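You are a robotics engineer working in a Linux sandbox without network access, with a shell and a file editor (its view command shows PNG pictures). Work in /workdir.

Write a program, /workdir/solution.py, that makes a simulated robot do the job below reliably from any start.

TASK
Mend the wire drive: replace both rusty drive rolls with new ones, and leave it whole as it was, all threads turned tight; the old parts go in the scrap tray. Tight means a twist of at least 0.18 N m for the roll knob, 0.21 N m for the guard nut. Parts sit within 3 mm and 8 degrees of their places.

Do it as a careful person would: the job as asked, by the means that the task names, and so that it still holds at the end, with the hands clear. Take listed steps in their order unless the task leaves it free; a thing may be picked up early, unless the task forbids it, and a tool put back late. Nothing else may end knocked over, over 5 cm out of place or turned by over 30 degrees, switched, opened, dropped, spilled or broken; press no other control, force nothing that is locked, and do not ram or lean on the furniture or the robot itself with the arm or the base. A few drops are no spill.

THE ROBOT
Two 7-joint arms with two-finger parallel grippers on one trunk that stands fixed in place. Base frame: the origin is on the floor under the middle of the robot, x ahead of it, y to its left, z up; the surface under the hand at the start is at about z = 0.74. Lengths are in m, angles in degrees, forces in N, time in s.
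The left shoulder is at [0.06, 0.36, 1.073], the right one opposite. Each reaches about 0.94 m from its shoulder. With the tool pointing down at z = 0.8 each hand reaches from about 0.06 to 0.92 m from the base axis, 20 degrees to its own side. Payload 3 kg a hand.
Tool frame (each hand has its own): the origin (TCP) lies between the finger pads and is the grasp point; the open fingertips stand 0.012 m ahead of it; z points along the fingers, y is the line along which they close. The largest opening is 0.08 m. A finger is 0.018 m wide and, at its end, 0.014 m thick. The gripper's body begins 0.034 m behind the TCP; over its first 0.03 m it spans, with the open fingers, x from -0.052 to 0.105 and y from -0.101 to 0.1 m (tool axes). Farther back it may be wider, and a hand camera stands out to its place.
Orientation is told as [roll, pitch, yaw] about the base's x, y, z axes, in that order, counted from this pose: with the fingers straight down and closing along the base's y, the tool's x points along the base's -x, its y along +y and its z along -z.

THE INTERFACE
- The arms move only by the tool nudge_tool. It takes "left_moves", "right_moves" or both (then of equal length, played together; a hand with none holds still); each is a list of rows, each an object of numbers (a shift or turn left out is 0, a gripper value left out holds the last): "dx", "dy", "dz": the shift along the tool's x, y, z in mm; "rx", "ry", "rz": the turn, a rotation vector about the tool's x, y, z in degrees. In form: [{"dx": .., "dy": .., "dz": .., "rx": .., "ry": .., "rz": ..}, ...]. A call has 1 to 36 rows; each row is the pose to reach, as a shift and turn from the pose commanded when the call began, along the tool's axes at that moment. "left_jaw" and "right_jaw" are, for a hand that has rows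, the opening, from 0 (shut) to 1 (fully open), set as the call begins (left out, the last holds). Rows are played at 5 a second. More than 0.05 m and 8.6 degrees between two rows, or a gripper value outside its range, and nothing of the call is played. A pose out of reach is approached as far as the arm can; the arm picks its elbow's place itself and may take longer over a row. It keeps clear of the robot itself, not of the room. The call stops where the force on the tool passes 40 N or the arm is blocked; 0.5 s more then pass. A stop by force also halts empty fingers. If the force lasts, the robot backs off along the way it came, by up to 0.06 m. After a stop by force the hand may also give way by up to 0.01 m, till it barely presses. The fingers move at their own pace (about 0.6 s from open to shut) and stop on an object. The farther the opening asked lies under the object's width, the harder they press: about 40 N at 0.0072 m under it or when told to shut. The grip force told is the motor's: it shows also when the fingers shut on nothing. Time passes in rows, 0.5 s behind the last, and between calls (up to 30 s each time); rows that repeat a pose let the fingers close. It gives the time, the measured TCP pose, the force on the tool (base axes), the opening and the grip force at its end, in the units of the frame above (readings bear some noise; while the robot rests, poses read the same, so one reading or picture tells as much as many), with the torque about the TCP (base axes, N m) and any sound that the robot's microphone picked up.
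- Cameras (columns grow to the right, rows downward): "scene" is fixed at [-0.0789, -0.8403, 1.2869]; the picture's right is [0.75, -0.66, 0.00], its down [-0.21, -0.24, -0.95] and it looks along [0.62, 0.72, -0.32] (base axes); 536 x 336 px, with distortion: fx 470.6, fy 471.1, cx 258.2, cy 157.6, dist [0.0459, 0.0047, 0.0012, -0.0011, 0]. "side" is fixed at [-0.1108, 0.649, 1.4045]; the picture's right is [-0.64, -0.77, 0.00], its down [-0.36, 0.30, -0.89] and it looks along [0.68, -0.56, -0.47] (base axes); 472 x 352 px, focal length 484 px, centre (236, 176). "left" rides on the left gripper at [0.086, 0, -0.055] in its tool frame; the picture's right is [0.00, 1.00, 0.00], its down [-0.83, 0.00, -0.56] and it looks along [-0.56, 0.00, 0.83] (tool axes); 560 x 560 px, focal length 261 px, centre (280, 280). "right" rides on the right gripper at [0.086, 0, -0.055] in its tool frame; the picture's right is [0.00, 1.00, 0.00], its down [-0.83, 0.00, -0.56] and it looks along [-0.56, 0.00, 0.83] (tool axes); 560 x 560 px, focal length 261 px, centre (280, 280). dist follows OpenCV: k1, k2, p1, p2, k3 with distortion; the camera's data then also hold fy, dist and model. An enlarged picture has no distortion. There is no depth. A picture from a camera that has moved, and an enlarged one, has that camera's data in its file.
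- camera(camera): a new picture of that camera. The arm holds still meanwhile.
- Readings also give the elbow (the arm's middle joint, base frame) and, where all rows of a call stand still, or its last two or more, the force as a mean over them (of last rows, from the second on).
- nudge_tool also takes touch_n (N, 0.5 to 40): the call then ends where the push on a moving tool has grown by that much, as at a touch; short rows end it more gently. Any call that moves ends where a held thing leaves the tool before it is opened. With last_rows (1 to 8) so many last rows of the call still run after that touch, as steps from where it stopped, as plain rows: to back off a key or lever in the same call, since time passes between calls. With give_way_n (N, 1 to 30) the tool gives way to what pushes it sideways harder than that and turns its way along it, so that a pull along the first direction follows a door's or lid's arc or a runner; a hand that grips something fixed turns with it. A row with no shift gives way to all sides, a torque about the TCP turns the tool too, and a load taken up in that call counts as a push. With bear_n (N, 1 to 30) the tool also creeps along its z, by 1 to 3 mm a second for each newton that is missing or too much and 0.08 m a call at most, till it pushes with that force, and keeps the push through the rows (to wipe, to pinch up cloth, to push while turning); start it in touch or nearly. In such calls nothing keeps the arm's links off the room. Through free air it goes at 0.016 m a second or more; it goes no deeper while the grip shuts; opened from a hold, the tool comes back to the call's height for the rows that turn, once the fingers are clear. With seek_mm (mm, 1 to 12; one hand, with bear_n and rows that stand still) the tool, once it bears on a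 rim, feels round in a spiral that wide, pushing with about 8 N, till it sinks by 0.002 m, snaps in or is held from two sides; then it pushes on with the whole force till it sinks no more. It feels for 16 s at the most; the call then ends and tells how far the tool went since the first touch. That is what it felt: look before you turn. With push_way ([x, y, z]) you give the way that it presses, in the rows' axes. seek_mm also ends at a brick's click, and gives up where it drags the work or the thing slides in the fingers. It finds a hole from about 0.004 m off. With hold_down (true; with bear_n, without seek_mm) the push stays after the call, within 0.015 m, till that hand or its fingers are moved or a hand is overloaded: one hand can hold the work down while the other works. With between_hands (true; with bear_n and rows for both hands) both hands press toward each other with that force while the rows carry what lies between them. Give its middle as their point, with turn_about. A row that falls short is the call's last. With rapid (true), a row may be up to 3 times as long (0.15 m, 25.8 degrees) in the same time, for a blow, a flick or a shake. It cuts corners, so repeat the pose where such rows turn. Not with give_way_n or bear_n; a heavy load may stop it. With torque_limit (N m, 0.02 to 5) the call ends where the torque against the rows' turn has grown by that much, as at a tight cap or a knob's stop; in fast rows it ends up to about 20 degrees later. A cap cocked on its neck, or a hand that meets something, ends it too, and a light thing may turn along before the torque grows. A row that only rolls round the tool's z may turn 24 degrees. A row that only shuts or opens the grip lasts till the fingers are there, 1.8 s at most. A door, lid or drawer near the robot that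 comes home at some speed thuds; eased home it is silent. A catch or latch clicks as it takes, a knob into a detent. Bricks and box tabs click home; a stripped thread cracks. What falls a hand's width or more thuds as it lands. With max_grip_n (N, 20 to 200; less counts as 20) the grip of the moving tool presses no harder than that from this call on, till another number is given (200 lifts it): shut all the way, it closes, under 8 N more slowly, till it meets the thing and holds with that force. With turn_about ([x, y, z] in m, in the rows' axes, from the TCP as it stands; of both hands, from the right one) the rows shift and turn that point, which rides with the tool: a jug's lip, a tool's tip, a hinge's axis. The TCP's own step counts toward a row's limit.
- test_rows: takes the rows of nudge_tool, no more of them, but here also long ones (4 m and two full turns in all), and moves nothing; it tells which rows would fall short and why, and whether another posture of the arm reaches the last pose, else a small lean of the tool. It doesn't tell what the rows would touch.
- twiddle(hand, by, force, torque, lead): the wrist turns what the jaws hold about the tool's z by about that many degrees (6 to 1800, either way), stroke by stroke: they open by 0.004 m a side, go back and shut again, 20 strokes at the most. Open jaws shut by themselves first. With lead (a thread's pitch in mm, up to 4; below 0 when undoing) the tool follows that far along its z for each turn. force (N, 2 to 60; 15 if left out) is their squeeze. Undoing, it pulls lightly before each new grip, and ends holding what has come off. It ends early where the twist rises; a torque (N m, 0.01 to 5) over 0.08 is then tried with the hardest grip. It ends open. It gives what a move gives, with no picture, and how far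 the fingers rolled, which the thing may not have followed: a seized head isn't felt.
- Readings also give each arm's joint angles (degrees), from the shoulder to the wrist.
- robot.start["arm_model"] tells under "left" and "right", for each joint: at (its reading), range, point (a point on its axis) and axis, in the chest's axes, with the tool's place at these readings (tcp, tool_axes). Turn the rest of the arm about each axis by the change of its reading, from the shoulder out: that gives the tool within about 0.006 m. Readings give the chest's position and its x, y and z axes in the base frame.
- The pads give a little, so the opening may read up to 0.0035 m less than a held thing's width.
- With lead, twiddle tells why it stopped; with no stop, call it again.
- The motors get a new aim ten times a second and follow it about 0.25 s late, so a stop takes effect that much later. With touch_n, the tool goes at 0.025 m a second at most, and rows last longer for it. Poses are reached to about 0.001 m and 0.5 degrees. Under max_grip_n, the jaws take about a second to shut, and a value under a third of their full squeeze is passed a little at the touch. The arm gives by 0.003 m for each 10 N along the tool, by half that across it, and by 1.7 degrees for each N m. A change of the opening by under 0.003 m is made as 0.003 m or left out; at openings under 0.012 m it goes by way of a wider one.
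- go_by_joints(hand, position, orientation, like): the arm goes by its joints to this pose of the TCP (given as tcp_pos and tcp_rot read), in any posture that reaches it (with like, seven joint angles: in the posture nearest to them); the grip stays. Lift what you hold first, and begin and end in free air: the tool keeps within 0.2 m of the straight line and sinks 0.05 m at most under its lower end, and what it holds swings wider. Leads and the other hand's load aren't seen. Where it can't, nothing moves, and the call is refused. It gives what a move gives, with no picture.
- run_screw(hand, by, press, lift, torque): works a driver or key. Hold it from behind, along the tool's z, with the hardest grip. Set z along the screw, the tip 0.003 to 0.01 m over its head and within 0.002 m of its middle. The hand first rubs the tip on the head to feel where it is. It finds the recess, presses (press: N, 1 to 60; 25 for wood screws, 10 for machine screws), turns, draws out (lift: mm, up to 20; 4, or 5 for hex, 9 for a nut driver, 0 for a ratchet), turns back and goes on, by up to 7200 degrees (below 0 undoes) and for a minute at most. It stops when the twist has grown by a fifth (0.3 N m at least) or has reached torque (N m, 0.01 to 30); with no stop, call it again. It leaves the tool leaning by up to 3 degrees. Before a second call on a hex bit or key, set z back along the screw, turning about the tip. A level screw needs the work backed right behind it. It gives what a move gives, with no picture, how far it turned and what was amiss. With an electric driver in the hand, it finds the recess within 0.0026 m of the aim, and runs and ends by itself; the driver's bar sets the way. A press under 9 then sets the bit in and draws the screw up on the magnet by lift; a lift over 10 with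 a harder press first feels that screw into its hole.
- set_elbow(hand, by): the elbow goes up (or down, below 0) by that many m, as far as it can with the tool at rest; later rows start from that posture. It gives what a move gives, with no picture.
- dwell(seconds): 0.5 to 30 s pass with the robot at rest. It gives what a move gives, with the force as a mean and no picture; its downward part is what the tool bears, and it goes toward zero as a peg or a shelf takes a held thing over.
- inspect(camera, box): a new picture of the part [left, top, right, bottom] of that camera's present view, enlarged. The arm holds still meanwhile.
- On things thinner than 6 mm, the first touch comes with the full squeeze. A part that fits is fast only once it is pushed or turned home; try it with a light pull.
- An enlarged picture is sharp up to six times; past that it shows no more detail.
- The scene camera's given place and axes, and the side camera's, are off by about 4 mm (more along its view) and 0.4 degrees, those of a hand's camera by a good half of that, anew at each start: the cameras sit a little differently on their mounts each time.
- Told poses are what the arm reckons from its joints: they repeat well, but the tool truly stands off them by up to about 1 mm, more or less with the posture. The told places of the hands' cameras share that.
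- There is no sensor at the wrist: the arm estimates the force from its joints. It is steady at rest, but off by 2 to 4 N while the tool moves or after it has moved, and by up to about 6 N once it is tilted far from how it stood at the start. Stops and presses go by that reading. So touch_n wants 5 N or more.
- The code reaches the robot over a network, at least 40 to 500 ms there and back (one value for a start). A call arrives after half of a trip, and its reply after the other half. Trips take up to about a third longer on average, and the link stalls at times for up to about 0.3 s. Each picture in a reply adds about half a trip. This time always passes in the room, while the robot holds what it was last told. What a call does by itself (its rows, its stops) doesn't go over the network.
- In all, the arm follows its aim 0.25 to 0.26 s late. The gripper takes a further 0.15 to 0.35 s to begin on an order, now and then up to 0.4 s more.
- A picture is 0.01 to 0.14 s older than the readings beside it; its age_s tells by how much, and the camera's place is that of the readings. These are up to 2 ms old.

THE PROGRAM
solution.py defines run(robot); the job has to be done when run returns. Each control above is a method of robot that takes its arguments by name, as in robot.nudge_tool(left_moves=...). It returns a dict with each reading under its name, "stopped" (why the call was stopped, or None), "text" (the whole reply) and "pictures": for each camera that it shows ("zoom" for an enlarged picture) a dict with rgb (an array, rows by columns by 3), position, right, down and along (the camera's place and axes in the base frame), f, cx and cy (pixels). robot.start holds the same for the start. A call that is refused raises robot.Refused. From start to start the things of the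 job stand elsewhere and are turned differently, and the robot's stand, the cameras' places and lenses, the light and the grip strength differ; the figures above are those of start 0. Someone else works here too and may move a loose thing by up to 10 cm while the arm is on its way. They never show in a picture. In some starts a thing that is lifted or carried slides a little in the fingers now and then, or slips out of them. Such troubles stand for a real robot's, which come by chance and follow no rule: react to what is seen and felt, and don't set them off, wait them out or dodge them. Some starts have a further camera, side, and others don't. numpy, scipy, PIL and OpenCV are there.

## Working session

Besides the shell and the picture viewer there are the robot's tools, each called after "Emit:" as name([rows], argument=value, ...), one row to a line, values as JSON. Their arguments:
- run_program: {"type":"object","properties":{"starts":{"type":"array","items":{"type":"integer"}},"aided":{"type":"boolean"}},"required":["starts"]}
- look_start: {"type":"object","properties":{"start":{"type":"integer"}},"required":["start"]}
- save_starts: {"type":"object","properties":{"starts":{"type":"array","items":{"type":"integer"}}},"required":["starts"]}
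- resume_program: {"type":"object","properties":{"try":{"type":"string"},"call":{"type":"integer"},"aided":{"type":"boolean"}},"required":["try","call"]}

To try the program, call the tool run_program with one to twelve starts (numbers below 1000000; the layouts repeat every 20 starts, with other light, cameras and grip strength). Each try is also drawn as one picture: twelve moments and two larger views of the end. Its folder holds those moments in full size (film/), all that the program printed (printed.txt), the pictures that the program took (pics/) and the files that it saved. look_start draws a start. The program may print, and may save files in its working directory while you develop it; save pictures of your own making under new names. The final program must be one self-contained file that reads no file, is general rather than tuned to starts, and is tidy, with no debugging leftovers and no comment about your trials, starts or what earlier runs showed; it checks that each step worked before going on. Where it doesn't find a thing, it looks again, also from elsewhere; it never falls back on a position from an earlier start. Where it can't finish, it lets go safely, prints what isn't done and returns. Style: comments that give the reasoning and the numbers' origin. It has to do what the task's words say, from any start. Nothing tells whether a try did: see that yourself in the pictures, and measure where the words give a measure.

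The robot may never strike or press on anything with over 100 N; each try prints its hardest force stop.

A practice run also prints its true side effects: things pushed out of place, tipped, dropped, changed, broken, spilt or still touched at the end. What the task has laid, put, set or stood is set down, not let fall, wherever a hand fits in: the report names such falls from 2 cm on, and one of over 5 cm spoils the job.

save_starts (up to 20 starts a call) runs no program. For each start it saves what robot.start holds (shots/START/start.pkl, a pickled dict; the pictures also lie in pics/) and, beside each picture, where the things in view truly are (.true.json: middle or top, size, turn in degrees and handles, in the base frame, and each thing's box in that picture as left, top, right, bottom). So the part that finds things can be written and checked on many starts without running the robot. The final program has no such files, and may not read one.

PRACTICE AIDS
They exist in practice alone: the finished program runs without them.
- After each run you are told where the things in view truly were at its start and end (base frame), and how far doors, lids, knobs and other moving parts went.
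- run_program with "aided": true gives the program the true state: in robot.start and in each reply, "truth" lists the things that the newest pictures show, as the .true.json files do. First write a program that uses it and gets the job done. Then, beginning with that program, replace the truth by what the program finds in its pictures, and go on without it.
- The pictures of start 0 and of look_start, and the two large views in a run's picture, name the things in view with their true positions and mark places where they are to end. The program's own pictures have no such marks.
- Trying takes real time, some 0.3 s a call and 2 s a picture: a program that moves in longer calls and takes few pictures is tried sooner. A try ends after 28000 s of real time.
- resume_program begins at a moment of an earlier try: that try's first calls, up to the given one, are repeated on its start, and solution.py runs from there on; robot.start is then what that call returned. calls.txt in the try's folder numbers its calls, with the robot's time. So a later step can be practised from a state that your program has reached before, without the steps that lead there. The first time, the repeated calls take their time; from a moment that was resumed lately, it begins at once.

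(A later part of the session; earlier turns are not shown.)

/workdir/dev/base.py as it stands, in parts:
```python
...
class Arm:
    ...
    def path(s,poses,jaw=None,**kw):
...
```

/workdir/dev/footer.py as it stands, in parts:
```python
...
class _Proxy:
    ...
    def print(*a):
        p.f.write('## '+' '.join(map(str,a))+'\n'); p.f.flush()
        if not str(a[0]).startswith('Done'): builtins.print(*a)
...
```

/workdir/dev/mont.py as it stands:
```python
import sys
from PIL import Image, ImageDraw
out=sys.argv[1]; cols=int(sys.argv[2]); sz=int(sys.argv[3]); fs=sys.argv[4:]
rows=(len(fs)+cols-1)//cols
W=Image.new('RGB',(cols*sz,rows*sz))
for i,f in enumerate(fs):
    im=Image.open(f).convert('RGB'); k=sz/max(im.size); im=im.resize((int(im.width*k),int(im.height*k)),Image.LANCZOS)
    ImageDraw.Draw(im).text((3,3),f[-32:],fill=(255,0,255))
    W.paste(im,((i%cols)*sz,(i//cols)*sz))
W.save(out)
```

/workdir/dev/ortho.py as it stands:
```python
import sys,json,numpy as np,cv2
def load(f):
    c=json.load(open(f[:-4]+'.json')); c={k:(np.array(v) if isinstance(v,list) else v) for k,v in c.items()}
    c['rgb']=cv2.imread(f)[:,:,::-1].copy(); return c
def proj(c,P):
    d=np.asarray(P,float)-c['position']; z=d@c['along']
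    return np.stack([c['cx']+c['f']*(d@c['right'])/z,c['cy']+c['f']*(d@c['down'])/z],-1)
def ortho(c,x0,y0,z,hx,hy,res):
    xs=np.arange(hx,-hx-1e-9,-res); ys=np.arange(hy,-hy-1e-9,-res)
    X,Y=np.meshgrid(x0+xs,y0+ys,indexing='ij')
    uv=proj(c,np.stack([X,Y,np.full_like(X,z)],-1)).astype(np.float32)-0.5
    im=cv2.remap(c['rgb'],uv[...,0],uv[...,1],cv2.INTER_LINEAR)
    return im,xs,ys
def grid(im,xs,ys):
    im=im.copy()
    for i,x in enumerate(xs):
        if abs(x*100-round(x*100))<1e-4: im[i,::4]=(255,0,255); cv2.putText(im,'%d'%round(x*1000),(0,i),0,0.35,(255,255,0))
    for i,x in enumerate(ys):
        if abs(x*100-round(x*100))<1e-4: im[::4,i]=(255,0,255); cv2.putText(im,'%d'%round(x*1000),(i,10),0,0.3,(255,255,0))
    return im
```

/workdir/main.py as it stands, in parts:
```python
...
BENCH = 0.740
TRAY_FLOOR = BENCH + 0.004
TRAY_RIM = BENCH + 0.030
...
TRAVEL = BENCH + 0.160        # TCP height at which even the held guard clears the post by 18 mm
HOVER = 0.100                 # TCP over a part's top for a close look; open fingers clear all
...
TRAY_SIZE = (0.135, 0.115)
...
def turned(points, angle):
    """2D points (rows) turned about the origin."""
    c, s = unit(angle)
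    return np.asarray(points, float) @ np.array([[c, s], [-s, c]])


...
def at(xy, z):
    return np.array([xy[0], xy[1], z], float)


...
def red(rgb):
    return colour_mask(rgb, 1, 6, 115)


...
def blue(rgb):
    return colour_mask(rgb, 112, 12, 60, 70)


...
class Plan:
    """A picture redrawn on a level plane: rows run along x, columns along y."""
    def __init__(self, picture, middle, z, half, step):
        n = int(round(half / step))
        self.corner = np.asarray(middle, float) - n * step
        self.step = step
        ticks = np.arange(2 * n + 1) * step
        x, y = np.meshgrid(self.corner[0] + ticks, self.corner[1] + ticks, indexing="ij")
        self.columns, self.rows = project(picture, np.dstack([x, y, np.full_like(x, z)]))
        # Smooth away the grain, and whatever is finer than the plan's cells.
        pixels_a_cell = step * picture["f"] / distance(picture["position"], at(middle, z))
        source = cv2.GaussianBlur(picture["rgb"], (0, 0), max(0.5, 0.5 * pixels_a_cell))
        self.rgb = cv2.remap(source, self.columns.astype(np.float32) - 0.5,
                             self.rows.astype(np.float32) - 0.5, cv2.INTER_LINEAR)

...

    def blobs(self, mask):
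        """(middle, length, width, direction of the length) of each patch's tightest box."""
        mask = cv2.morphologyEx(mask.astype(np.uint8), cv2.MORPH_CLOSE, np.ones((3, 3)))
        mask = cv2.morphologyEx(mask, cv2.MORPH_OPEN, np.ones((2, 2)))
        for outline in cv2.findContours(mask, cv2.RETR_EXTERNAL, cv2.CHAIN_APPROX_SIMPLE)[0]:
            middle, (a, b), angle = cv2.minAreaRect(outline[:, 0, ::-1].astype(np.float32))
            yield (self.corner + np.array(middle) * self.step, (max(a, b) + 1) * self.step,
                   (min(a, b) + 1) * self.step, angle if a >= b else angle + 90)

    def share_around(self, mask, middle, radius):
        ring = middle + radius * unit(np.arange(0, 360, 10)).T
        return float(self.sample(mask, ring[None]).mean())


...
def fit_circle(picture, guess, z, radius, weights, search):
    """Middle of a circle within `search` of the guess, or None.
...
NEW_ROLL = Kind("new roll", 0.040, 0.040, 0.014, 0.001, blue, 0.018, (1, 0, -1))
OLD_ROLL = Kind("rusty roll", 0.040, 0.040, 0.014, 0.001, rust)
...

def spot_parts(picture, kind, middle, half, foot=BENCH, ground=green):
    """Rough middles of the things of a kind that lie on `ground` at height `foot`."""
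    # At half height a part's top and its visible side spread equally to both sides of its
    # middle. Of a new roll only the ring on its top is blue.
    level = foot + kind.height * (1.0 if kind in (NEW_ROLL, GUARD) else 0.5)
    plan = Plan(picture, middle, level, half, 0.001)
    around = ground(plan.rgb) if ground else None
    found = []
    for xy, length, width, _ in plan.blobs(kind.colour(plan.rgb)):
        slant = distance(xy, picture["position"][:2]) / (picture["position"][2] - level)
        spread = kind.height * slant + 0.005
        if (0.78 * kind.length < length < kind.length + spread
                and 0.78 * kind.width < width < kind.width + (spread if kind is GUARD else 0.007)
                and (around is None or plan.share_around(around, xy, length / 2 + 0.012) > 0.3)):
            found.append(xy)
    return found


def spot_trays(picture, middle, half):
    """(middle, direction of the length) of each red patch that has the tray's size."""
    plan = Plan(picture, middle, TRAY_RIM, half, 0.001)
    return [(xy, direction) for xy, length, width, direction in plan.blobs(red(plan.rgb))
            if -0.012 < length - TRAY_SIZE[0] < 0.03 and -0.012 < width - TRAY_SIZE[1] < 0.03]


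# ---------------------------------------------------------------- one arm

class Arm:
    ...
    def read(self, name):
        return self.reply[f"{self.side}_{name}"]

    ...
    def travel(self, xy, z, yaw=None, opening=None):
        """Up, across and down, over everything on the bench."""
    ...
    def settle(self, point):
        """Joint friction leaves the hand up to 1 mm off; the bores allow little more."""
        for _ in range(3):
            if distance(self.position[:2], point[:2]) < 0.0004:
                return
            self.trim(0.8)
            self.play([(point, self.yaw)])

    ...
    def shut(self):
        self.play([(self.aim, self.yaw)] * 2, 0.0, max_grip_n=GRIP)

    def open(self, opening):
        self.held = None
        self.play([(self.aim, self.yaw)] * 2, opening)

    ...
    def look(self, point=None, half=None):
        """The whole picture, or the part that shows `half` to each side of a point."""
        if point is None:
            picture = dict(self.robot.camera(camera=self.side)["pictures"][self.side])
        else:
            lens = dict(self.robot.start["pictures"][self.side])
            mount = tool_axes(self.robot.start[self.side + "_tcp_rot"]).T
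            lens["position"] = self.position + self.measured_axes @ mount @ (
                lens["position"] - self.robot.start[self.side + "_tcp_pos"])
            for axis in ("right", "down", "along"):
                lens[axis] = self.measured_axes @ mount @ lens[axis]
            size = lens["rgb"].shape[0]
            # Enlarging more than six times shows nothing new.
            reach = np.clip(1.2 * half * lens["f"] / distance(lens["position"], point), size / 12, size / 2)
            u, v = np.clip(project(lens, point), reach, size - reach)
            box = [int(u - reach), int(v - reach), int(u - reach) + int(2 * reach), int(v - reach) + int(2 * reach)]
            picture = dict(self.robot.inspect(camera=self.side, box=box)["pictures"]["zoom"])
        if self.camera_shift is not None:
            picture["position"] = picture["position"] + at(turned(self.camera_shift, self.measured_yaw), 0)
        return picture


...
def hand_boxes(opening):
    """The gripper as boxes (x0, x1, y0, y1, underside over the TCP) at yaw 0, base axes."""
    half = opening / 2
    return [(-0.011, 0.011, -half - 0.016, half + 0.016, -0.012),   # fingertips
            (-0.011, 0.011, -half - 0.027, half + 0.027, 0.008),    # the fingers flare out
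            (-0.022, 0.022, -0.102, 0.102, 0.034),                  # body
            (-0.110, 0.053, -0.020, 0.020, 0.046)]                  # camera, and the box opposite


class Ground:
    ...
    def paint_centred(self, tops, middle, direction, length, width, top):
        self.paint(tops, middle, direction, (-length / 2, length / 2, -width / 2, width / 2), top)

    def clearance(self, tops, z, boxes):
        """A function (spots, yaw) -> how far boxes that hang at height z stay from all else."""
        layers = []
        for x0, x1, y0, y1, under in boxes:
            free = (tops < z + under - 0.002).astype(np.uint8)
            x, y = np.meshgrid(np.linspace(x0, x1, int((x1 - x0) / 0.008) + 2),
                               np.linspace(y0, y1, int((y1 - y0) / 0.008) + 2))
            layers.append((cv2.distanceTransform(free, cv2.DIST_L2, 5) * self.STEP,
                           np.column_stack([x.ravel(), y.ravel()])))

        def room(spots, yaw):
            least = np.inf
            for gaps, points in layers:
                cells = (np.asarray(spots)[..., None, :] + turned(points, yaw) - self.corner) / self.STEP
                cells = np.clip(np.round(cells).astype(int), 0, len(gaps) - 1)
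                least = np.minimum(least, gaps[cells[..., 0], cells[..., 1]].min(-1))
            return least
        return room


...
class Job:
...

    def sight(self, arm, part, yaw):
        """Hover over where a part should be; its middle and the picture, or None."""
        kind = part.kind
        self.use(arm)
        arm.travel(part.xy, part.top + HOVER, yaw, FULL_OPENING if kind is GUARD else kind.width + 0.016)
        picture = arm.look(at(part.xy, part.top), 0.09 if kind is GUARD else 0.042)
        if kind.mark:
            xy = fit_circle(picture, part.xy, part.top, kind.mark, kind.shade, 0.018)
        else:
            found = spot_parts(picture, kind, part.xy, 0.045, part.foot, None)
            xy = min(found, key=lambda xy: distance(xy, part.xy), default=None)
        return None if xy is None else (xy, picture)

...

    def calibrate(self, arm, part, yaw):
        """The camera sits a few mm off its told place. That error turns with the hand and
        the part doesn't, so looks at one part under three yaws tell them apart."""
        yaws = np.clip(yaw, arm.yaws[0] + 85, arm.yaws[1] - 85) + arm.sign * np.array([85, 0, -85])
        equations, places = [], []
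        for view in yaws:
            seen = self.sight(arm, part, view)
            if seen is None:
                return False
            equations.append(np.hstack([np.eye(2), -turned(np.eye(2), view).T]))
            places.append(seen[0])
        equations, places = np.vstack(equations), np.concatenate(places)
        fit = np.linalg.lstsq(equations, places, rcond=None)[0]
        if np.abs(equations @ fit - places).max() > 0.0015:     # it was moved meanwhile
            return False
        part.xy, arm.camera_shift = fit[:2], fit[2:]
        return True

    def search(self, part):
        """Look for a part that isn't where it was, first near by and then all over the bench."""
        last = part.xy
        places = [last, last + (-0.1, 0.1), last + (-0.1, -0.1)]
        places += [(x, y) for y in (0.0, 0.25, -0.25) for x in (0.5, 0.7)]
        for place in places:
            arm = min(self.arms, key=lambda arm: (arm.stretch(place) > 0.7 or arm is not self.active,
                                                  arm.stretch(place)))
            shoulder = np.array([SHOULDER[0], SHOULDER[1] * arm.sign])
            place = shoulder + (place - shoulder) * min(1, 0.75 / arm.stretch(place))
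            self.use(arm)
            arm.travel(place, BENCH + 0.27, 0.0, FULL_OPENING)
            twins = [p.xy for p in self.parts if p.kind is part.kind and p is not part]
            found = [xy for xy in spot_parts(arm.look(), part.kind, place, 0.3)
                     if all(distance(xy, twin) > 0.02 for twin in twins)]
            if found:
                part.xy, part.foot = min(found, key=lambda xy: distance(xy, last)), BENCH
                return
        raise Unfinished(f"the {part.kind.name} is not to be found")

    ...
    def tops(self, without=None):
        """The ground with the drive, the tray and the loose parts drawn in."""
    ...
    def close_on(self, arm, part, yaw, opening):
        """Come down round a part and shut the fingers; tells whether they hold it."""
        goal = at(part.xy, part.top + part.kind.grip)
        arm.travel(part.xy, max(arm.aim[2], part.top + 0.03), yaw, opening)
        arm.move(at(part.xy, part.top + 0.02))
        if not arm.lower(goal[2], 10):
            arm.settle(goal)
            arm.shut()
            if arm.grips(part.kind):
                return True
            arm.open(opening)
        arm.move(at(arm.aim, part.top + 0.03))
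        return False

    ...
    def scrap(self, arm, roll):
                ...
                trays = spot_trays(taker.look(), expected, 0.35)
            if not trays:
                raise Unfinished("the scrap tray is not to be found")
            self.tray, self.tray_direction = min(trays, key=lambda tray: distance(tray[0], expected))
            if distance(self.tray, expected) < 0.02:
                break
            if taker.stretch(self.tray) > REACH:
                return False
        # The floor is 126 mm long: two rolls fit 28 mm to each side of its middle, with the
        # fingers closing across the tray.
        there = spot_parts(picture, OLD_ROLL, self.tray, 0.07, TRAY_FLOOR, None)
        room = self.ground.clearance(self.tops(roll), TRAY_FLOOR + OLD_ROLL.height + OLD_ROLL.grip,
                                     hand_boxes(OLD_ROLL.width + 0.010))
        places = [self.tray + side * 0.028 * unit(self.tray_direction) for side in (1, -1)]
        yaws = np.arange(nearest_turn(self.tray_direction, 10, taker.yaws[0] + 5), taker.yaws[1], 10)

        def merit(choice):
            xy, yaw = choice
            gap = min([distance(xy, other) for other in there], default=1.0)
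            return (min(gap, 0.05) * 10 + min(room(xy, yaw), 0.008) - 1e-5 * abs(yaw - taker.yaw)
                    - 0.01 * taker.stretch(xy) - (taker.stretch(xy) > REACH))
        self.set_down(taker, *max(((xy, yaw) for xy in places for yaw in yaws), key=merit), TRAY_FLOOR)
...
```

View /workdir/runs/014_start0/film.png

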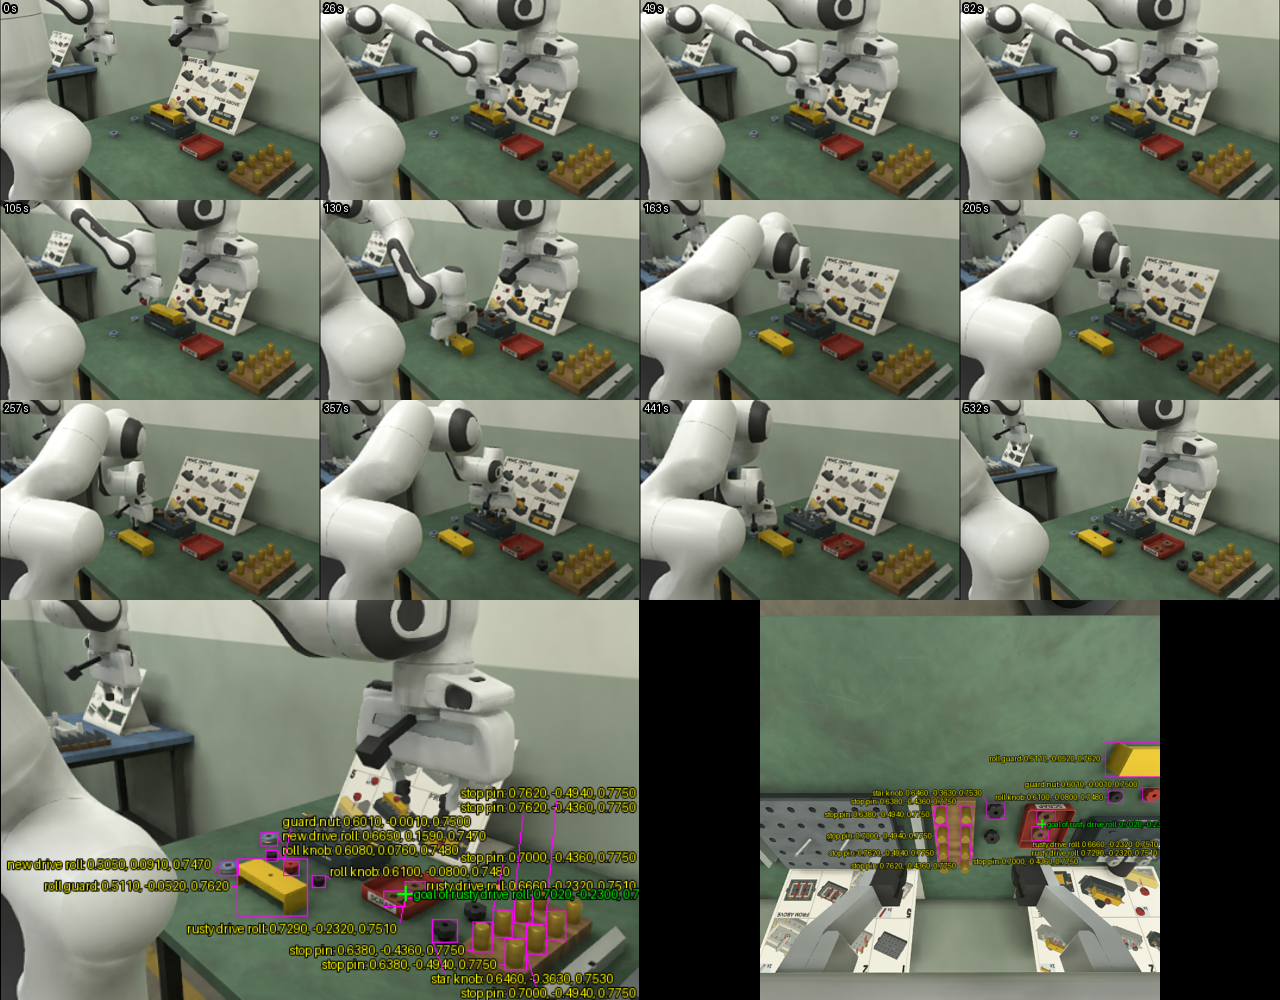

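```bash
cd /workdir && cat > dev/lg.sh <<'E'
#!/bin/bash
# usage: lg.sh run from to  (call numbers) ; drops plain strokes
awk -v a=${2:-0} -v b=${3:-99999} '{ if ($1 ~ /^[0-9]+$/) n=$1; if (n>=a && n<=b) print }' runs/$1*/log.txt | grep -v -E "swing_back|un/unscrew \{" | sed -e "s/'//g" -e 's/left_jaw: /j/; s/right_jaw: /j/; s/stopped in row/row/; s/ (left hand)//; s/ (right hand)//' | cut -c1-${W:-200}
E
chmod +x dev/lg.sh; dev/lg.sh 014 120 175
```

```text
127 250s R un/unscrew/lifts_off  p716.2,33.5,839.2 r0.3,0.0,150.8 F0,-0,3 Tz-0.21 o25.6/40   <roll_knob 716,34,831 y33 t0>
## The roll knob came off the left shaft after 6.3 turns.
## felt axis [716.1  33.8] along 90.30
128 251s R set_down/travel/move  p716.2,34.2,899.5 r0.3,-0.1,150.8 F0,1,1 Tz0.09 o25.6/40   <roll_knob 716,34,891 y33 t0>
129 255s R set_down/travel/move  p609.8,79.9,899.7 r-0.3,0.2,0.9 F-1,-1,1 Tz-0.13 o25.3/40   <roll_knob 610,80,892 y-101 t0>
130 257s R set_down/travel/move  p609.7,79.7,770.7 r-0.1,0.2,0.5 F-0,-0,2 Tz-0.07 o0.0/31 STOP[row 4: the held thing left the tool; cp is now the measured one]  <roll_knob 608,76,748 y-102 t0>
## The roll knob slipped out of the right hand; looking for it.
131 258s R park/persist/move {j1.0} p609.7,79.5,899.8 r-0.1,0.1,0.5 F0,0,2 Tz-0.09 o80.0/0  
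132 259s R use/rest/move  p609.1,79.5,949.5 r-0.1,0.1,0.5 F1,1,1 Tz-0.28 o80.0/0  
133 263s R use/rest/move  p449.6,-450.8,1070.1 r0.4,-0.1,0.2 F-1,2,2 Tz-0.11 o80.0/0  
134 266s L search/travel/move {j1.0} p609.2,80.0,1009.3 r0.2,0.3,-0.1 F-1,0,0 Tz-0.11 o80.0/0  
135 L park/persist/search/look camera <roll_knob 716,-44,818 y-90 t0>
## Done: take off the left knob
136 268s L use/rest/move  p449.5,450.3,1069.8 r-0.2,0.0,-0.2 F-1,-3,0 Tz-0.07 o80.0/0  
137 272s R close_on/travel/move {j0.65} p715.7,33.3,1070.7 r-0.1,0.2,90.7 F-1,-2,3 Tz-0.18 o51.8/0  
138 274s R lift_off/close_on/move  p716.4,34.1,830.7 r-0.2,0.2,90.5 F1,-1,4 Tz-0.05 o51.8/0  
139 276s R lift_off/close_on/lower {touch_n: 10} p715.9,34.0,810.9 r-0.1,0.2,90.5 F-1,0,4 Tz0.18 o51.8/0  
140 278s R lift_off/close_on/shut {j0.0} p716.0,34.0,811.1 r-0.1,0.2,90.5 F-1,0,5 Tz0.18 o39.0/40  
141 280s R scrap/travel/move  p716.1,33.3,899.8 r0.0,0.2,90.5 F0,1,1 Tz-0.22 o39.0/39   <rusty_roll 716,34,892 y-90 t0>
142 282s R scrap/travel/move  p692.0,-230.7,929.4 r-0.1,0.1,90.5 F1,2,0 Tz-0.05 o39.0/40   <rusty_roll 692,-230,921 y-90 t0>
143 R persist/scrap/look camera <rusty_roll 692,-231,922 y-90 t0>
144 284s R set_down/travel/move  p669.2,-232.2,900.3 r0.0,-0.1,30.0 F0,0,2 Tz-0.07 o39.0/40   <rusty_roll 669,-232,892 y-150 t0>
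145 285s R set_down/travel/move  p669.5,-232.1,773.9 r0.0,-0.1,30.1 F0,2,2 Tz-0.10 o39.0/40   <rusty_roll 670,-232,766 y-150 t0>
146 288s R scrap/set_down/lower {touch_n: 6} p670.0,-232.2,759.2 r0.0,-0.1,30.2 F1,-1,2 Tz0.04 o39.0/40 STOP[row 10: touch]  <rusty_roll 670,-232,751 y-153 t0>
147 289s R scrap/set_down/open {j0.625} p670.0,-232.2,759.2 r0.0,-0.1,30.2 F1,-1,2 Tz0.04 o50.2/0  
148 290s R scrap/set_down/move  p669.9,-232.2,799.4 r0.0,-0.1,30.2 F0,1,2 Tz-0.15 o50.2/0  
## Done: scrap the left rusty roll
149 292s R sight/travel/move  p668.7,-232.4,899.0 r0.0,-0.1,30.1 F-0,-0,1 Tz0.06 o50.2/0  
150 294s R sight/travel/move {j0.525} p715.8,-44.1,925.1 r0.1,0.0,90.3 F-1,-1,1 Tz-0.08 o42.2/0  
151 R me/measure/sight/look inspect
## measure roll knob True [716.6 -43.4] dir 0.0
152 296s R close_on/travel/move {j0.45} p716.3,-43.9,926.1 r0.3,-0.2,29.9 F0,1,1 Tz0.01 o36.2/0  
153 297s R unscrew/close_on/move  p716.3,-43.3,846.0 r0.2,-0.2,30.2 F-0,1,2 Tz0.10 o36.2/0  
154 300s R unscrew/close_on/lower {touch_n: 10} p716.0,-43.1,825.8 r0.2,-0.2,30.2 F1,2,2 Tz0.30 o36.2/0  
155 301s R unscrew/close_on/settle  p717.0,-43.8,825.5 r0.1,0.3,30.7 F-0,2,0 Tz0.09 o36.2/0  
156 302s R unscrew/close_on/settle  p716.8,-43.8,826.7 r-0.4,0.1,30.2 F-1,1,1 Tz-0.01 o36.2/0  
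157 303s R unscrew/close_on/settle  p716.1,-43.2,825.8 r0.2,-0.2,30.2 F-1,0,2 Tz0.10 o36.2/0  
158 304s R unscrew/close_on/shut {j0.0} p716.6,-43.9,825.5 r0.0,-0.2,30.1 F2,-1,2 Tz-0.09 o25.9/40  
159 305s R un/unscrew/shut {j0.0} p716.6,-43.9,825.5 r0.0,-0.2,30.2 F2,-1,2 Tz-0.09 o25.9/40  
162 310s R un/unscrew/shut {j0.0} p716.3,-43.9,826.6 r-0.2,-0.3,30.4 F2,-2,3 Tz-0.06 o25.6/40  
165 316s R un/unscrew/shut {j0.0} p715.4,-44.7,826.4 r0.0,-0.3,30.3 F4,-1,2 Tz-0.06 o25.3/40   <roll_knob 716,-44,819 y137 t0>
```

```bash
cd /workdir && dev/lg.sh 014 205 262
```

```text
205 403s R set_aside/set_down/move  p610.3,-80.6,800.4 r-0.1,0.1,0.8 F0,-1,2 Tz-0.16 o36.2/0  
## Done: take off the right knob
206 404s R close_on/travel/move  p609.8,-81.0,899.7 r-0.1,0.1,0.8 F-0,0,1 Tz0.13 o36.2/0  
207 407s R close_on/travel/move {j0.65} p716.3,-43.7,899.8 r0.2,0.2,90.7 F-1,-0,2 Tz0.01 o52.2/0  
208 408s R close_on/travel/move {j0.65} p716.6,-44.5,840.5 r0.1,0.2,90.5 F0,-1,4 Tz-0.11 o52.2/0  
209 409s R lift_off/close_on/move  p716.3,-44.7,830.9 r0.1,0.2,90.5 F0,2,2 Tz0.07 o52.2/0  
210 412s R lift_off/close_on/lower {touch_n: 10} p716.2,-44.3,811.1 r0.1,0.2,90.5 F0,0,3 Tz0.04 o52.2/0  
211 414s R lift_off/close_on/shut {j0.0} p716.2,-44.2,811.2 r0.2,0.2,90.5 F0,0,2 Tz0.01 o39.0/40  
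212 415s R scrap/travel/move  p716.7,-43.8,899.5 r0.2,0.2,90.5 F-1,-1,0 Tz-0.11 o39.0/40   <rusty_roll 717,-44,892 y-90 t0>
213 416s R scrap/travel/move  p697.9,-232.0,930.2 r-0.1,0.0,90.7 F0,0,1 Tz-0.10 o39.0/40   <rusty_roll 698,-232,922 y-90 t0>
214 R persist/scrap/look camera <rusty_roll 698,-233,922 y-90 t0>
215 418s R set_down/travel/move  p726.8,-231.9,900.9 r-0.1,0.1,90.6 F-1,1,2 Tz-0.06 o39.0/40   <rusty_roll 727,-232,893 y-90 t0>
216 419s R set_down/travel/move  p727.2,-232.3,773.9 r-0.1,0.1,90.6 F-2,-2,-1 Tz0.01 o39.0/40   <rusty_roll 671,-232,751 y-153 t0> <rusty_roll 727,-232,765 y-93 t0> <scrap_tray 697,-230,755 y-90 t0>
217 421s R scrap/set_down/lower {touch_n: 6} p727.1,-232.3,764.2 r-0.2,0.1,90.6 F-1,-0,4 Tz0.06 o39.0/40 STOP[row 8: touch]  <rusty_roll 727,-232,756 y-93 t0>
218 423s R scrap/set_down/open {j0.625} p727.1,-232.3,764.4 r-0.2,0.1,90.6 F-1,-0,4 Tz0.02 o50.2/0   <rusty_roll 666,-232,751 y-155 t0> <rusty_roll 729,-232,751 y-93 t0> <scrap_tray 702,-230,755 y-90 
219 424s R scrap/set_down/move  p726.5,-232.4,800.0 r-0.2,0.1,90.6 F-2,2,2 Tz-0.01 o50.2/0  
## Done: scrap the right rusty roll
220 425s R sight/travel/move  p726.6,-232.0,900.0 r-0.2,0.1,90.6 F0,1,2 Tz-0.07 o50.2/0  
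221 428s R sight/travel/move {j0.7} p505.9,92.9,898.8 r-0.2,0.2,90.2 F1,-1,1 Tz-0.02 o56.0/0  
222 428s R sight/travel/move {j0.7} p506.0,93.3,853.8 r-0.1,0.1,90.2 F0,-0,2 Tz0.00 o56.0/0  
223 R me/measure/sight/look inspect
## measure new roll True [504.   91.4] dir -30.9
224 430s R step/pick_up/move  p505.9,93.2,853.1 r0.1,0.0,59.5 F0,0,2 Tz0.06 o56.0/0  
225 431s R close_on/travel/move {j0.7} p503.5,90.1,853.4 r0.1,0.0,59.4 F1,0,2 Tz-0.07 o56.0/0  
226 432s R pick_up/close_on/move  p503.7,90.2,773.6 r0.1,0.0,59.4 F1,0,1 Tz0.11 o56.0/0  
227 435s R pick_up/close_on/lower {touch_n: 10} p503.3,90.0,754.4 r0.1,0.0,59.4 F-0,1,2 Tz0.16 o56.0/0  
228 435s R pick_up/close_on/settle  p503.7,90.9,754.3 r0.1,0.0,59.4 F-1,1,3 Tz0.08 o56.0/0  
229 436s R pick_up/close_on/settle  p503.7,90.9,755.4 r-0.4,0.1,58.9 F-1,1,2 Tz0.06 o56.0/0  
230 437s R pick_up/close_on/settle  p504.5,91.5,755.3 r0.1,0.0,58.9 F-1,0,1 Tz-0.19 o56.0/0  
231 439s R pick_up/close_on/shut {j0.0} p504.4,91.4,755.2 r0.1,0.0,58.9 F-1,0,2 Tz-0.22 o39.0/40  
232 R pick_up/ih/in_hand/look inspect
## in_hand None
233 441s R step/pick_up/open {j0.7} p504.4,91.4,755.2 r0.1,0.0,58.9 F-1,0,2 Tz-0.21 o56.0/0  
234 441s R step/pick_up/move  p504.0,90.8,783.6 r0.1,0.0,58.9 F0,0,4 Tz0.01 o56.0/0  
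235 442s R sight/travel/move {j0.7} p504.6,91.8,853.7 r0.1,0.0,58.9 F0,1,2 Tz-0.11 o56.0/0  
236 R me/measure/sight/look inspect
## measure new roll True [504.5  91.2] dir -31.3
237 443s R step/pick_up/move  p504.7,91.7,854.0 r0.1,0.0,58.9 F1,1,3 Tz-0.05 o56.0/0  
238 444s R close_on/travel/move {j0.7} p504.7,91.7,853.9 r0.1,0.0,58.9 F1,1,3 Tz-0.05 o56.0/0  
239 445s R pick_up/close_on/move  p505.0,92.1,773.7 r0.2,0.1,58.9 F1,1,2 Tz0.03 o56.0/0  
240 448s R pick_up/close_on/lower {touch_n: 10} p505.0,91.7,755.3 r0.1,0.0,58.9 F-0,-2,1 Tz0.18 o56.0/0  
241 449s R pick_up/close_on/settle  p504.3,90.9,755.3 r0.1,0.0,58.4 F1,-0,1 Tz0.10 o56.0/0  
242 450s R pick_up/close_on/shut {j0.0} p504.4,90.9,755.3 r0.1,0.0,58.4 F1,-1,2 Tz0.06 o39.0/40   <new_roll 505,92,747 y149 t0>
243 R pick_up/ih/in_hand/look inspect
## in_hand None
244 452s R step/pick_up/open {j0.7} p504.4,90.9,755.3 r0.1,0.0,58.4 F1,-0,2 Tz0.06 o56.0/0  
245 453s R step/pick_up/move  p504.2,91.1,782.9 r0.1,0.0,58.4 F-1,1,0 Tz-0.12 o56.0/0  
246 454s R sight/travel/move {j0.7} p504.5,91.2,854.4 r0.1,-0.1,58.4 F2,0,0 Tz-0.17 o56.0/0  
247 R me/measure/sight/look inspect
## measure new roll True [504.7  91.1] dir -30.6
248 455s R step/pick_up/move  p504.6,91.3,854.2 r0.1,0.0,59.2 F0,1,0 Tz-0.14 o56.0/0  
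249 456s R close_on/travel/move {j0.7} p504.6,91.3,854.1 r0.1,0.0,59.2 F0,1,0 Tz-0.14 o56.0/0  
250 457s R pick_up/close_on/move  p504.1,91.1,774.6 r0.1,0.0,59.2 F-1,0,1 Tz0.07 o56.0/0  
251 459s R pick_up/close_on/lower {touch_n: 10} p504.2,91.2,755.4 r0.1,0.0,59.2 F-1,1,3 Tz0.06 o56.0/0  
252 460s R pick_up/close_on/settle  p505.7,91.1,754.3 r0.1,0.0,59.2 F-1,1,3 Tz-0.04 o56.0/0  
253 461s R pick_up/close_on/settle  p503.8,91.3,755.3 r-0.3,0.1,59.7 F1,1,2 Tz-0.06 o56.0/0  
254 462s R pick_up/close_on/settle  p505.7,91.5,755.3 r-0.2,0.0,59.5 F2,0,1 Tz-0.07 o56.0/0  
255 464s R pick_up/close_on/shut {j0.0} p505.3,91.3,755.1 r0.2,0.0,59.1 F-1,2,2 Tz-0.08 o39.0/40   <new_roll 505,91,747 y149 t0>
256 R pick_up/ih/in_hand/look inspect
## in_hand None
257 465s R step/pick_up/open {j0.7} p505.3,91.3,755.0 r0.2,0.0,59.1 F-1,2,1 Tz-0.07 o56.3/0  
258 466s R step/pick_up/move  p504.6,91.1,783.4 r0.3,0.0,59.1 F0,1,1 Tz-0.07 o56.3/0  
259 467s R sight/travel/move {j0.7} p504.7,90.6,853.6 r0.2,0.0,59.1 F0,-0,1 Tz-0.20 o56.3/0  
260 R me/measure/sight/look inspect
## measure new roll True [505.1  90.9] dir -31.4
261 468s R step/pick_up/move  p504.6,90.7,854.1 r0.3,0.0,58.6 F-0,0,2 Tz-0.25 o56.3/0  
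262 469s R close_on/travel/move {j0.7} p505.5,90.1,854.3 r0.3,0.0,58.6 F-1,-1,2 Tz-0.26 o56.3/0  
```

```bash
cd /workdir && ls runs/014_start0/pics | head -50 | tr '\n' ' '; python dev/mont.py v/m.png 3 420 runs/014_start0/pics/232_zoom.png runs/009_start0/pics/158_zoom.png runs/014_start0/pics/223_zoom.png runs/014_start0/pics/214_right.png runs/014_start0/pics/135_left.png runs/014_start0/pics/003_left.png
```

```text
000_left.json 000_left.png 000_right.json 000_right.png 000_scene.json 000_scene.png 000_side.json 000_side.png 003_left.json 003_left.png 004_right.json 004_right.png 008_zoom.json 008_zoom.png 010_zoom.json 010_zoom.png 013_zoom.json 013_zoom.png 015_zoom.json 015_zoom.png 016_zoom.json 016_zoom.png 018_zoom.json 018_zoom.png 096_zoom.json 096_zoom.png 099_zoom.json 099_zoom.png 101_zoom.json 101_zoom.png 103_zoom.json 103_zoom.png 169_left.json 169_left.png 178_right.json 178_right.png 187_zoom.json 187_zoom.png 256_right.json 256_right.png 266_zoom.json 266_zoom.png 275_zoom.json 275_zoom.png 280_zoom.json 280_zoom.png 287_zoom.json 287_zoom.png 291_zoom.json 291_zoom.png Traceback (most recent call last):
  File "/workdir/dev/mont.py", line 7, in <module>
    im=Image.open(f).convert('RGB'); k=sz/max(im.size); im=im.resize((int(im.width*k),int(im.height*k)),Image.LANCZOS)
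       ~~~~~~~~~~^^^
    fp = builtins.open(filename, "rb")
FileNotFoundError: [Errno 2] No such file or directory: 'runs/014_start0/pics/232_zoom.png'
```

View /workdir/v/m.png

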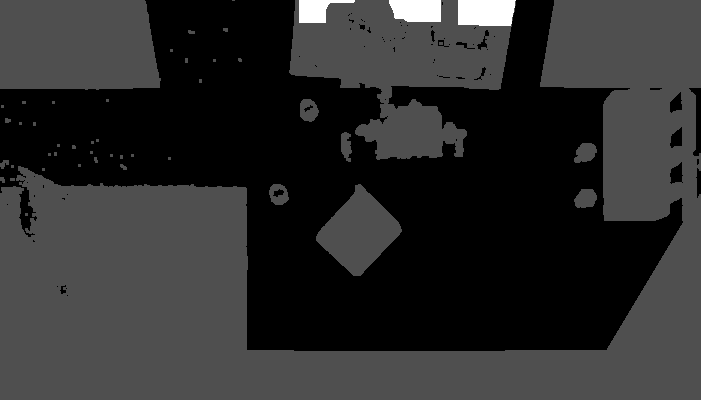

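```bash
cd /workdir && head -12 runs/014_start0/calls.txt | cut -c1-200; wc -l runs/014_start0/calls.txt; python dev/mont.py v/m.png 3 420 runs/014_start0/pics/275_zoom.png runs/009_start0/pics/158_zoom.png runs/014_start0/pics/266_zoom.png runs/014_start0/pics/256_right.png runs/014_start0/pics/169_left.png runs/014_start0/pics/003_left.png
```

```text
1 1.2 s nudge_tool
2 2.2 s nudge_tool
3 2.3 s camera
4 2.5 s camera
5 4.9 s nudge_tool
6 7.1 s nudge_tool
7 7.2 s inspect
8 10.1 s nudge_tool
9 10.2 s inspect
10 13.0 s nudge_tool
11 13.1 s inspect
12 16.0 s nudge_tool
318 runs/014_start0/calls.txt
```

View /workdir/v/m.png

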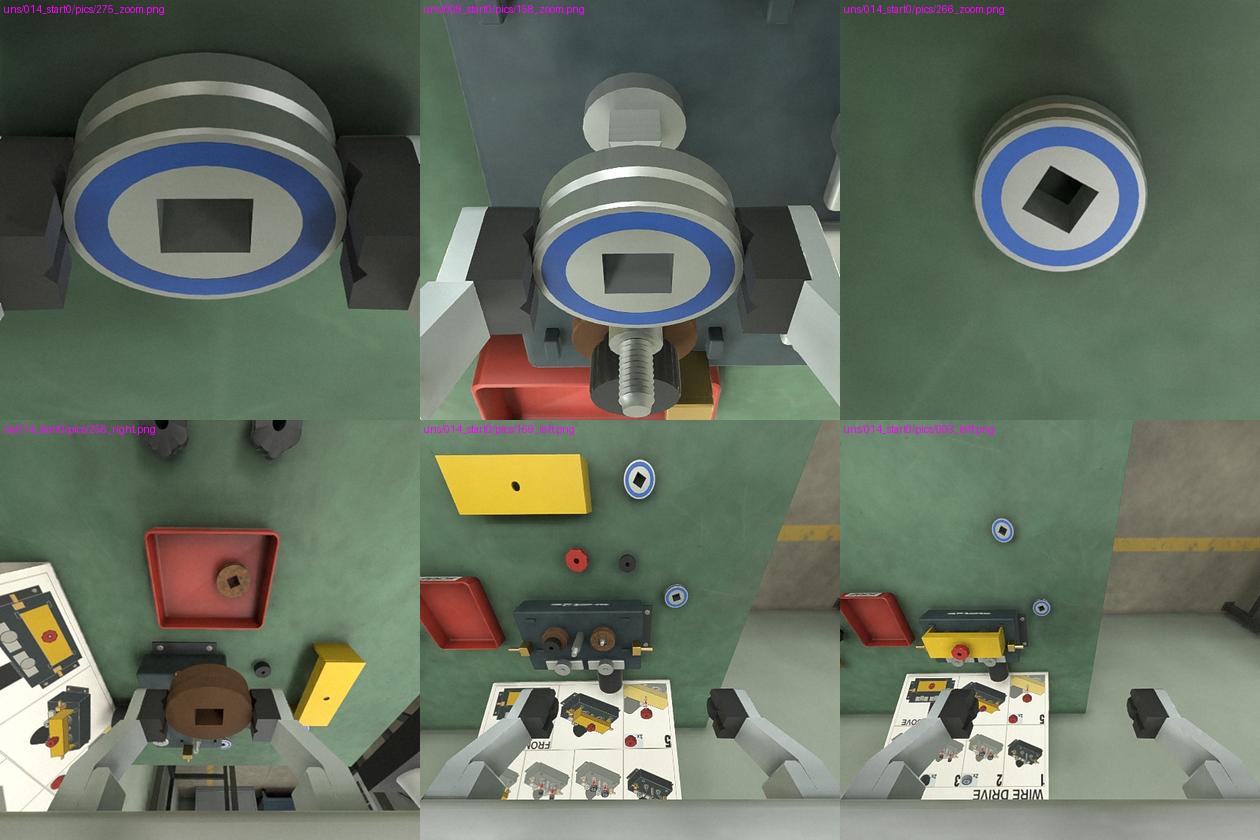

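```bash
cd /workdir && cat > dev/t1.py <<'E'
import sys,json,time; sys.path.insert(0,'.'); sys.path.insert(0,'dev')
from main import *
from ortho import load
for f in ['256_right','178_right','004_right','003_left','169_left']:
    c=load('runs/014_start0/pics/%s.png'%f); print(f,c['position'],spot_trays(c,np.array([.7,-.23]),.25), [(np.round(b[0],3),round(b[1],3),round(b[2],3),round(b[3])) for b in Plan(c,(.7,-.23),TRAY_RIM,.2,.001).blobs(red(Plan(c,(.7,-.23),TRAY_RIM,.2,.001).rgb))])
c=load('runs/014_start0/pics/275_zoom.png')
for z in np.arange(.750,.7581,.001):
    print(round(z,4),fit_circle(c,np.array([.5044,.0914]),z,.018,(1,0,-1),.009))
p=Plan(c,(.5044,.0914),.754,.03,.0001); cv2.circle(p.rgb,(300,300),180,(255,0,0),1); cv2.imwrite('v/m.png',p.rgb[...,::-1])
E
python dev/t1.py
```

```text
256_right [ 0.699  -0.3188  0.9854] [(array([ 0.69749997, -0.23250003]), -0.0)] [(array([ 0.697, -0.233]), 0.138, 0.12, 0)]
178_right [ 0.6924 -0.3171  0.9847] [(array([ 0.6975, -0.232 ]), 180.0)] [(array([ 0.698, -0.232]), 0.138, 0.119, 180)]
004_right [ 0.454  -0.1807  1.1549] [(array([ 0.69199998, -0.23000003]), 180.0)] [(array([ 0.692, -0.23 ]), 0.145, 0.117, 180)]
003_left [0.4554 0.1798 1.1553] [(array([ 0.6945, -0.217 ]), 180.0)] [(array([ 0.788, -0.05 ]), 0.049, 0.041, 180), (array([ 0.694, -0.217]), 0.144, 0.137, 180)]
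169_left [0.5235 0.08   1.0643] [(array([ 0.695, -0.218]), 180.0)] [(array([ 0.695, -0.218]), 0.143, 0.135, 180)]
0.75 None
0.751 None
0.752 None
0.753 None
0.754 None
0.755 None
0.756 [0.50491728 0.0919921 ]
0.757 [0.50415443 0.09076911]
0.758 [0.5033634  0.08953899]
```

View /workdir/v/m.png

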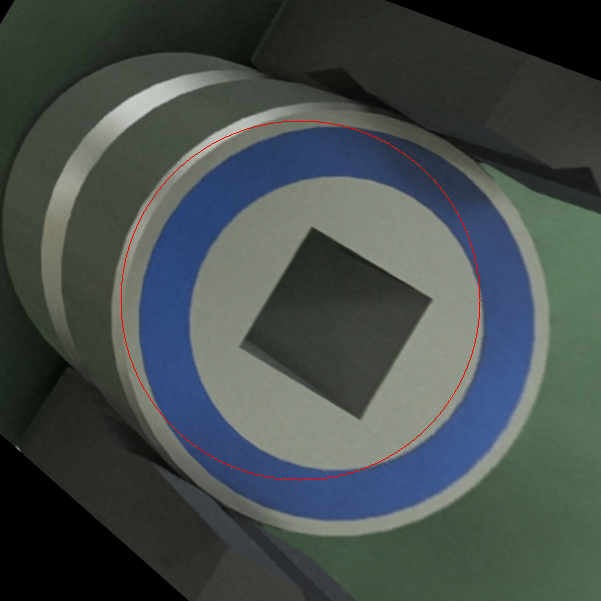

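```bash
cd /workdir && python - <<'E'
s=open('main.py').read()
def rep(a,b,n=1):
    global s
    assert s.count(a)>=1,a
    s=s.replace(a,b) if n==0 else s.replace(a,b,n)
# 3D calibration
rep("""            picture["position"] = picture["position"] + at(turned(self.camera_shift, self.measured_yaw), 0)
""","""            shift = self.camera_shift
            picture["position"] = picture["position"] + at(turned(shift[:2], self.measured_yaw), shift[2])
""")
rep("""    def sight(self, arm, part, yaw):""","""    def sight(self, arm, part, yaw, hover=HOVER):""")
rep("arm.travel(part.xy, part.top + HOVER, yaw,","arm.travel(part.xy, part.top + hover, yaw,")
a=s.index("    def calibrate("); b=s.index("    def search(")
s=s[:a]+'''    def calibrate(self, arm, part, yaw):
        """The camera sits a few mm off its told place. The level part of that error turns with
        the hand while the part doesn't, and the upright part shows more in a flatter view;
        so looks at one part under three yaws and from two heights give all three numbers."""
        middle = np.clip(yaw, arm.yaws[0] + 85, arm.yaws[1] - 85)
        equations, places = [], []
        for view, hover in ((middle - 85, HOVER), (middle + 85, HOVER), (yaw, HOVER), (yaw, 0.035)):
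            seen = self.sight(arm, part, view, hover)
            if seen is None:
                return False
            part.xy, lens = seen[0], seen[1]["position"]
            slant = (part.xy - lens[:2]) / (lens[2] - part.top)
            equations.append(np.column_stack([np.eye(2), -turned(np.eye(2), view).T, -slant]))
            places.append(part.xy)
        equations, places = np.vstack(equations), np.concatenate(places)
        fit = np.linalg.lstsq(equations, places, rcond=None)[0]
        if np.abs(equations @ fit - places).max() > 0.0015:     # it was moved meanwhile
            return False
        part.xy, arm.camera_shift = fit[:2], fit[2:]
        return True

'''+s[b:]
rep("""            arm.settle(goal)
            arm.shut()""","""            arm.shut()""")
rep("""            (-0.011, 0.011, -half - 0.027, half + 0.027, 0.008),    # the fingers flare out
""","""            (-0.011, 0.011, -half - 0.027, half + 0.027, 0.016),    # the fingers flare out
""")
rep("""            layers.append((cv2.distanceTransform(free, cv2.DIST_L2, 5) * self.STEP,
                           np.column_stack([x.ravel(), y.ravel()])))
""","""            gaps = cv2.distanceTransform(free, cv2.DIST_L2, 5) - cv2.distanceTransform(1 - free, cv2.DIST_L2, 5)
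            layers.append((gaps * self.STEP, np.column_stack([x.ravel(), y.ravel()])))
""")
rep("""        room = self.ground.clearance(self.tops(roll), TRAY_FLOOR + OLD_ROLL.height + OLD_ROLL.grip,
                                     hand_boxes(OLD_ROLL.width + 0.010))
        places = [self.tray + side * 0.028 *""","""        tops = self.tops(roll)
        for xy in there:
            self.ground.paint_centred(tops, xy, 0, OLD_ROLL.width, OLD_ROLL.width, TRAY_FLOOR + OLD_ROLL.height)
        room = self.ground.clearance(tops, TRAY_FLOOR + OLD_ROLL.height + OLD_ROLL.grip,
                                     hand_boxes(OLD_ROLL.width + 0.010))
        places = [self.tray + side * 0.025 *""")
rep("two rolls fit 28 mm to each side","two rolls fit 25 mm to each side")
rep("min(gap, 0.05) * 10 +","min(gap, 0.044) * 10 +")
rep("""        arm.travel(part.xy, max(arm.aim[2], part.top + 0.03), yaw, opening)
""","""        arm.travel(part.xy, np.clip(arm.aim[2], part.top + 0.03, max(TRAVEL, part.top + HOVER)), yaw, opening)
""")
# near-edge correction
a=s.index("    def blobs("); b=s.index("    def share_around(")
s=s[:a]+'''    def blobs(self, mask, height):
        """(middle, length, width, direction of the length) of each patch's tightest box.

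        The things' tops lie in the plane and their sides reach `height` under it. A side that
        faces the camera draws its edge toward the camera's foot, which is undone here.
        """
        mask = cv2.morphologyEx(mask.astype(np.uint8), cv2.MORPH_CLOSE, np.ones((3, 3)))
        mask = cv2.morphologyEx(mask, cv2.MORPH_OPEN, np.ones((2, 2)))
        foot, stretch = self.lens[:2], 1 + height / (self.lens[2] - self.z)
        for outline in cv2.findContours(mask, cv2.RETR_EXTERNAL, cv2.CHAIN_APPROX_SIMPLE)[0]:
            middle, size, angle = cv2.minAreaRect(outline[:, 0, ::-1].astype(np.float32))
            middle = turned(self.corner + np.array(middle) * self.step - foot, -angle)
            half = (np.array(size) + 1) * self.step / 2
            low, high = middle - half, middle + half
            low, high = np.maximum(low, low * stretch), np.minimum(high, high * stretch)
            a, b = high - low
            yield foot + turned((low + high) / 2, angle), max(a, b), min(a, b), angle if a >= b else angle + 90

'''+s[b:]
rep("        self.step = step\n","        self.step, self.z, self.lens = step, z, picture[\"position\"]\n")
a=s.index("def spot_parts("); b=s.index("# ---------------------------------------------------------------- one arm")
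s=s[:a]+'''def spot_parts(picture, kind, middle, half, foot=BENCH, ground=green):
    """Rough middles of the things of a kind that lie on `ground` at height `foot`."""
    plan = Plan(picture, middle, foot + kind.height, half, 0.001)
    around = ground(plan.rgb) if ground else None
    # Of a new roll only the ring on its top is blue.
    blobs = plan.blobs(kind.colour(plan.rgb), 0 if kind is NEW_ROLL else kind.height)
    return [xy for xy, length, width, _ in blobs
            if 0.75 * kind.length < length < kind.length + 0.012 and 0.7 * kind.width < width < kind.width + 0.007
            and (around is None or plan.share_around(around, xy, length / 2 + 0.012) > 0.3)]


def spot_trays(picture, middle, half):
    """(middle, direction of the length) of each red patch that has the tray's size."""
    plan = Plan(picture, middle, TRAY_RIM, half, 0.001)
    return [(xy, direction) for xy, length, width, direction in plan.blobs(red(plan.rgb), TRAY_RIM - BENCH)
            if abs(length - TRAY_SIZE[0]) < 0.015 and abs(width - TRAY_SIZE[1]) < 0.015]


'''+s[b:]
open('main.py','w').write(s)
E
cat dev/t_survey.py; python dev/t_survey.py | cut -c1-220
```

```text
import sys,json,pickle,glob,time; sys.path.insert(0,'.')
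from main import *
for s in range(20):
    d=pickle.load(open(f'shots/{s}/start.pkl','rb'))
    T={}
    for f in glob.glob(f'shots/{s}/pics/*.true.json'):
        for t in json.load(open(f))['things']:
            if 'centre' in t: T.setdefault(t['name'],set()).add(tuple(t['centre'][:2]))
    def e(n,L): return [int(1000*min(distance(x,t) for t in T[n])) for x in L]
    o=f'{s:2d}'
    for cam in ('left','right'):
        c=d['pictures'][cam]; area=c['position'][:2]+(0.2,0),0.45
        o+=' | nut %s tray %s roll %s knob %s old %s'%(e('guard nut',spot_parts(c,NUT,*area,DECK+GUARD.height,yellow)),e('scrap tray',[t[0] for t in spot_trays(c,*area)]),e('new drive roll',spot_parts(c,NEW_ROLL,*area)),np.round(spot_parts(c,KNOB,*area),2).tolist(),np.round(spot_parts(c,OLD_ROLL,*area)+spot_parts(c,NUT,*area)+spot_parts(c,GUARD,*area),2).tolist())
    print(o)
 0 | nut [] tray [] roll [4, 4] knob [] old [] | nut [] tray [1] roll [] knob [] old []
 1 | nut [4] tray [] roll [3, 3] knob [] old [] | nut [] tray [2] roll [3, 4] knob [] old []
 2 | nut [] tray [] roll [2, 2] knob [] old [] | nut [] tray [3] roll [3] knob [[1.06, -0.65]] old []
 3 | nut [] tray [] roll [2, 1] knob [] old [] | nut [] tray [0] roll [1] knob [] old []
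 4 | nut [] tray [4] roll [3, 2] knob [] old [] | nut [] tray [2] roll [] knob [] old []
 5 | nut [] tray [] roll [2, 2] knob [] old [] | nut [] tray [2] roll [1] knob [] old []
 6 | nut [] tray [] roll [1, 2] knob [] old [] | nut [] tray [7] roll [] knob [] old [[0.58, -0.34]]
 7 | nut [] tray [] roll [4, 3] knob [] old [] | nut [] tray [5] roll [5] knob [] old []
 8 | nut [6] tray [] roll [3, 4] knob [[0.77, -0.13]] old [] | nut [] tray [4] roll [4] knob [] old []
 9 | nut [5] tray [] roll [2, 2] knob [] old [] | nut [] tray [7] roll [7, 8] knob [] old []
10 | nut [] tray [] roll [7, 6] knob [] old [] | nut [] tray [3] roll [3] knob [] old []
11 | nut [] tray [] roll [7, 7] knob [] old [] | nut [] tray [3] roll [2] knob [] old []
12 | nut [] tray [11] roll [7, 5] knob [] old [] | nut [] tray [4] roll [3] knob [] old []
13 | nut [] tray [] roll [0, 1] knob [] old [] | nut [] tray [4] roll [6] knob [] old []
14 | nut [6] tray [] roll [0, 0] knob [] old [] | nut [] tray [7] roll [11] knob [] old []
15 | nut [] tray [3] roll [3, 2] knob [] old [] | nut [] tray [1] roll [4, 4] knob [] old []
16 | nut [] tray [] roll [3, 3] knob [] old [] | nut [] tray [2] roll [] knob [] old []
17 | nut [] tray [] roll [5, 6] knob [] old [] | nut [] tray [1] roll [1] knob [] old []
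18 | nut [] tray [9] roll [8, 6] knob [] old [] | nut [] tray [3] roll [3] knob [] old []
19 | nut [9] tray [] roll [1, 1] knob [] old [] | nut [] tray [3] roll [] knob [] old []
```

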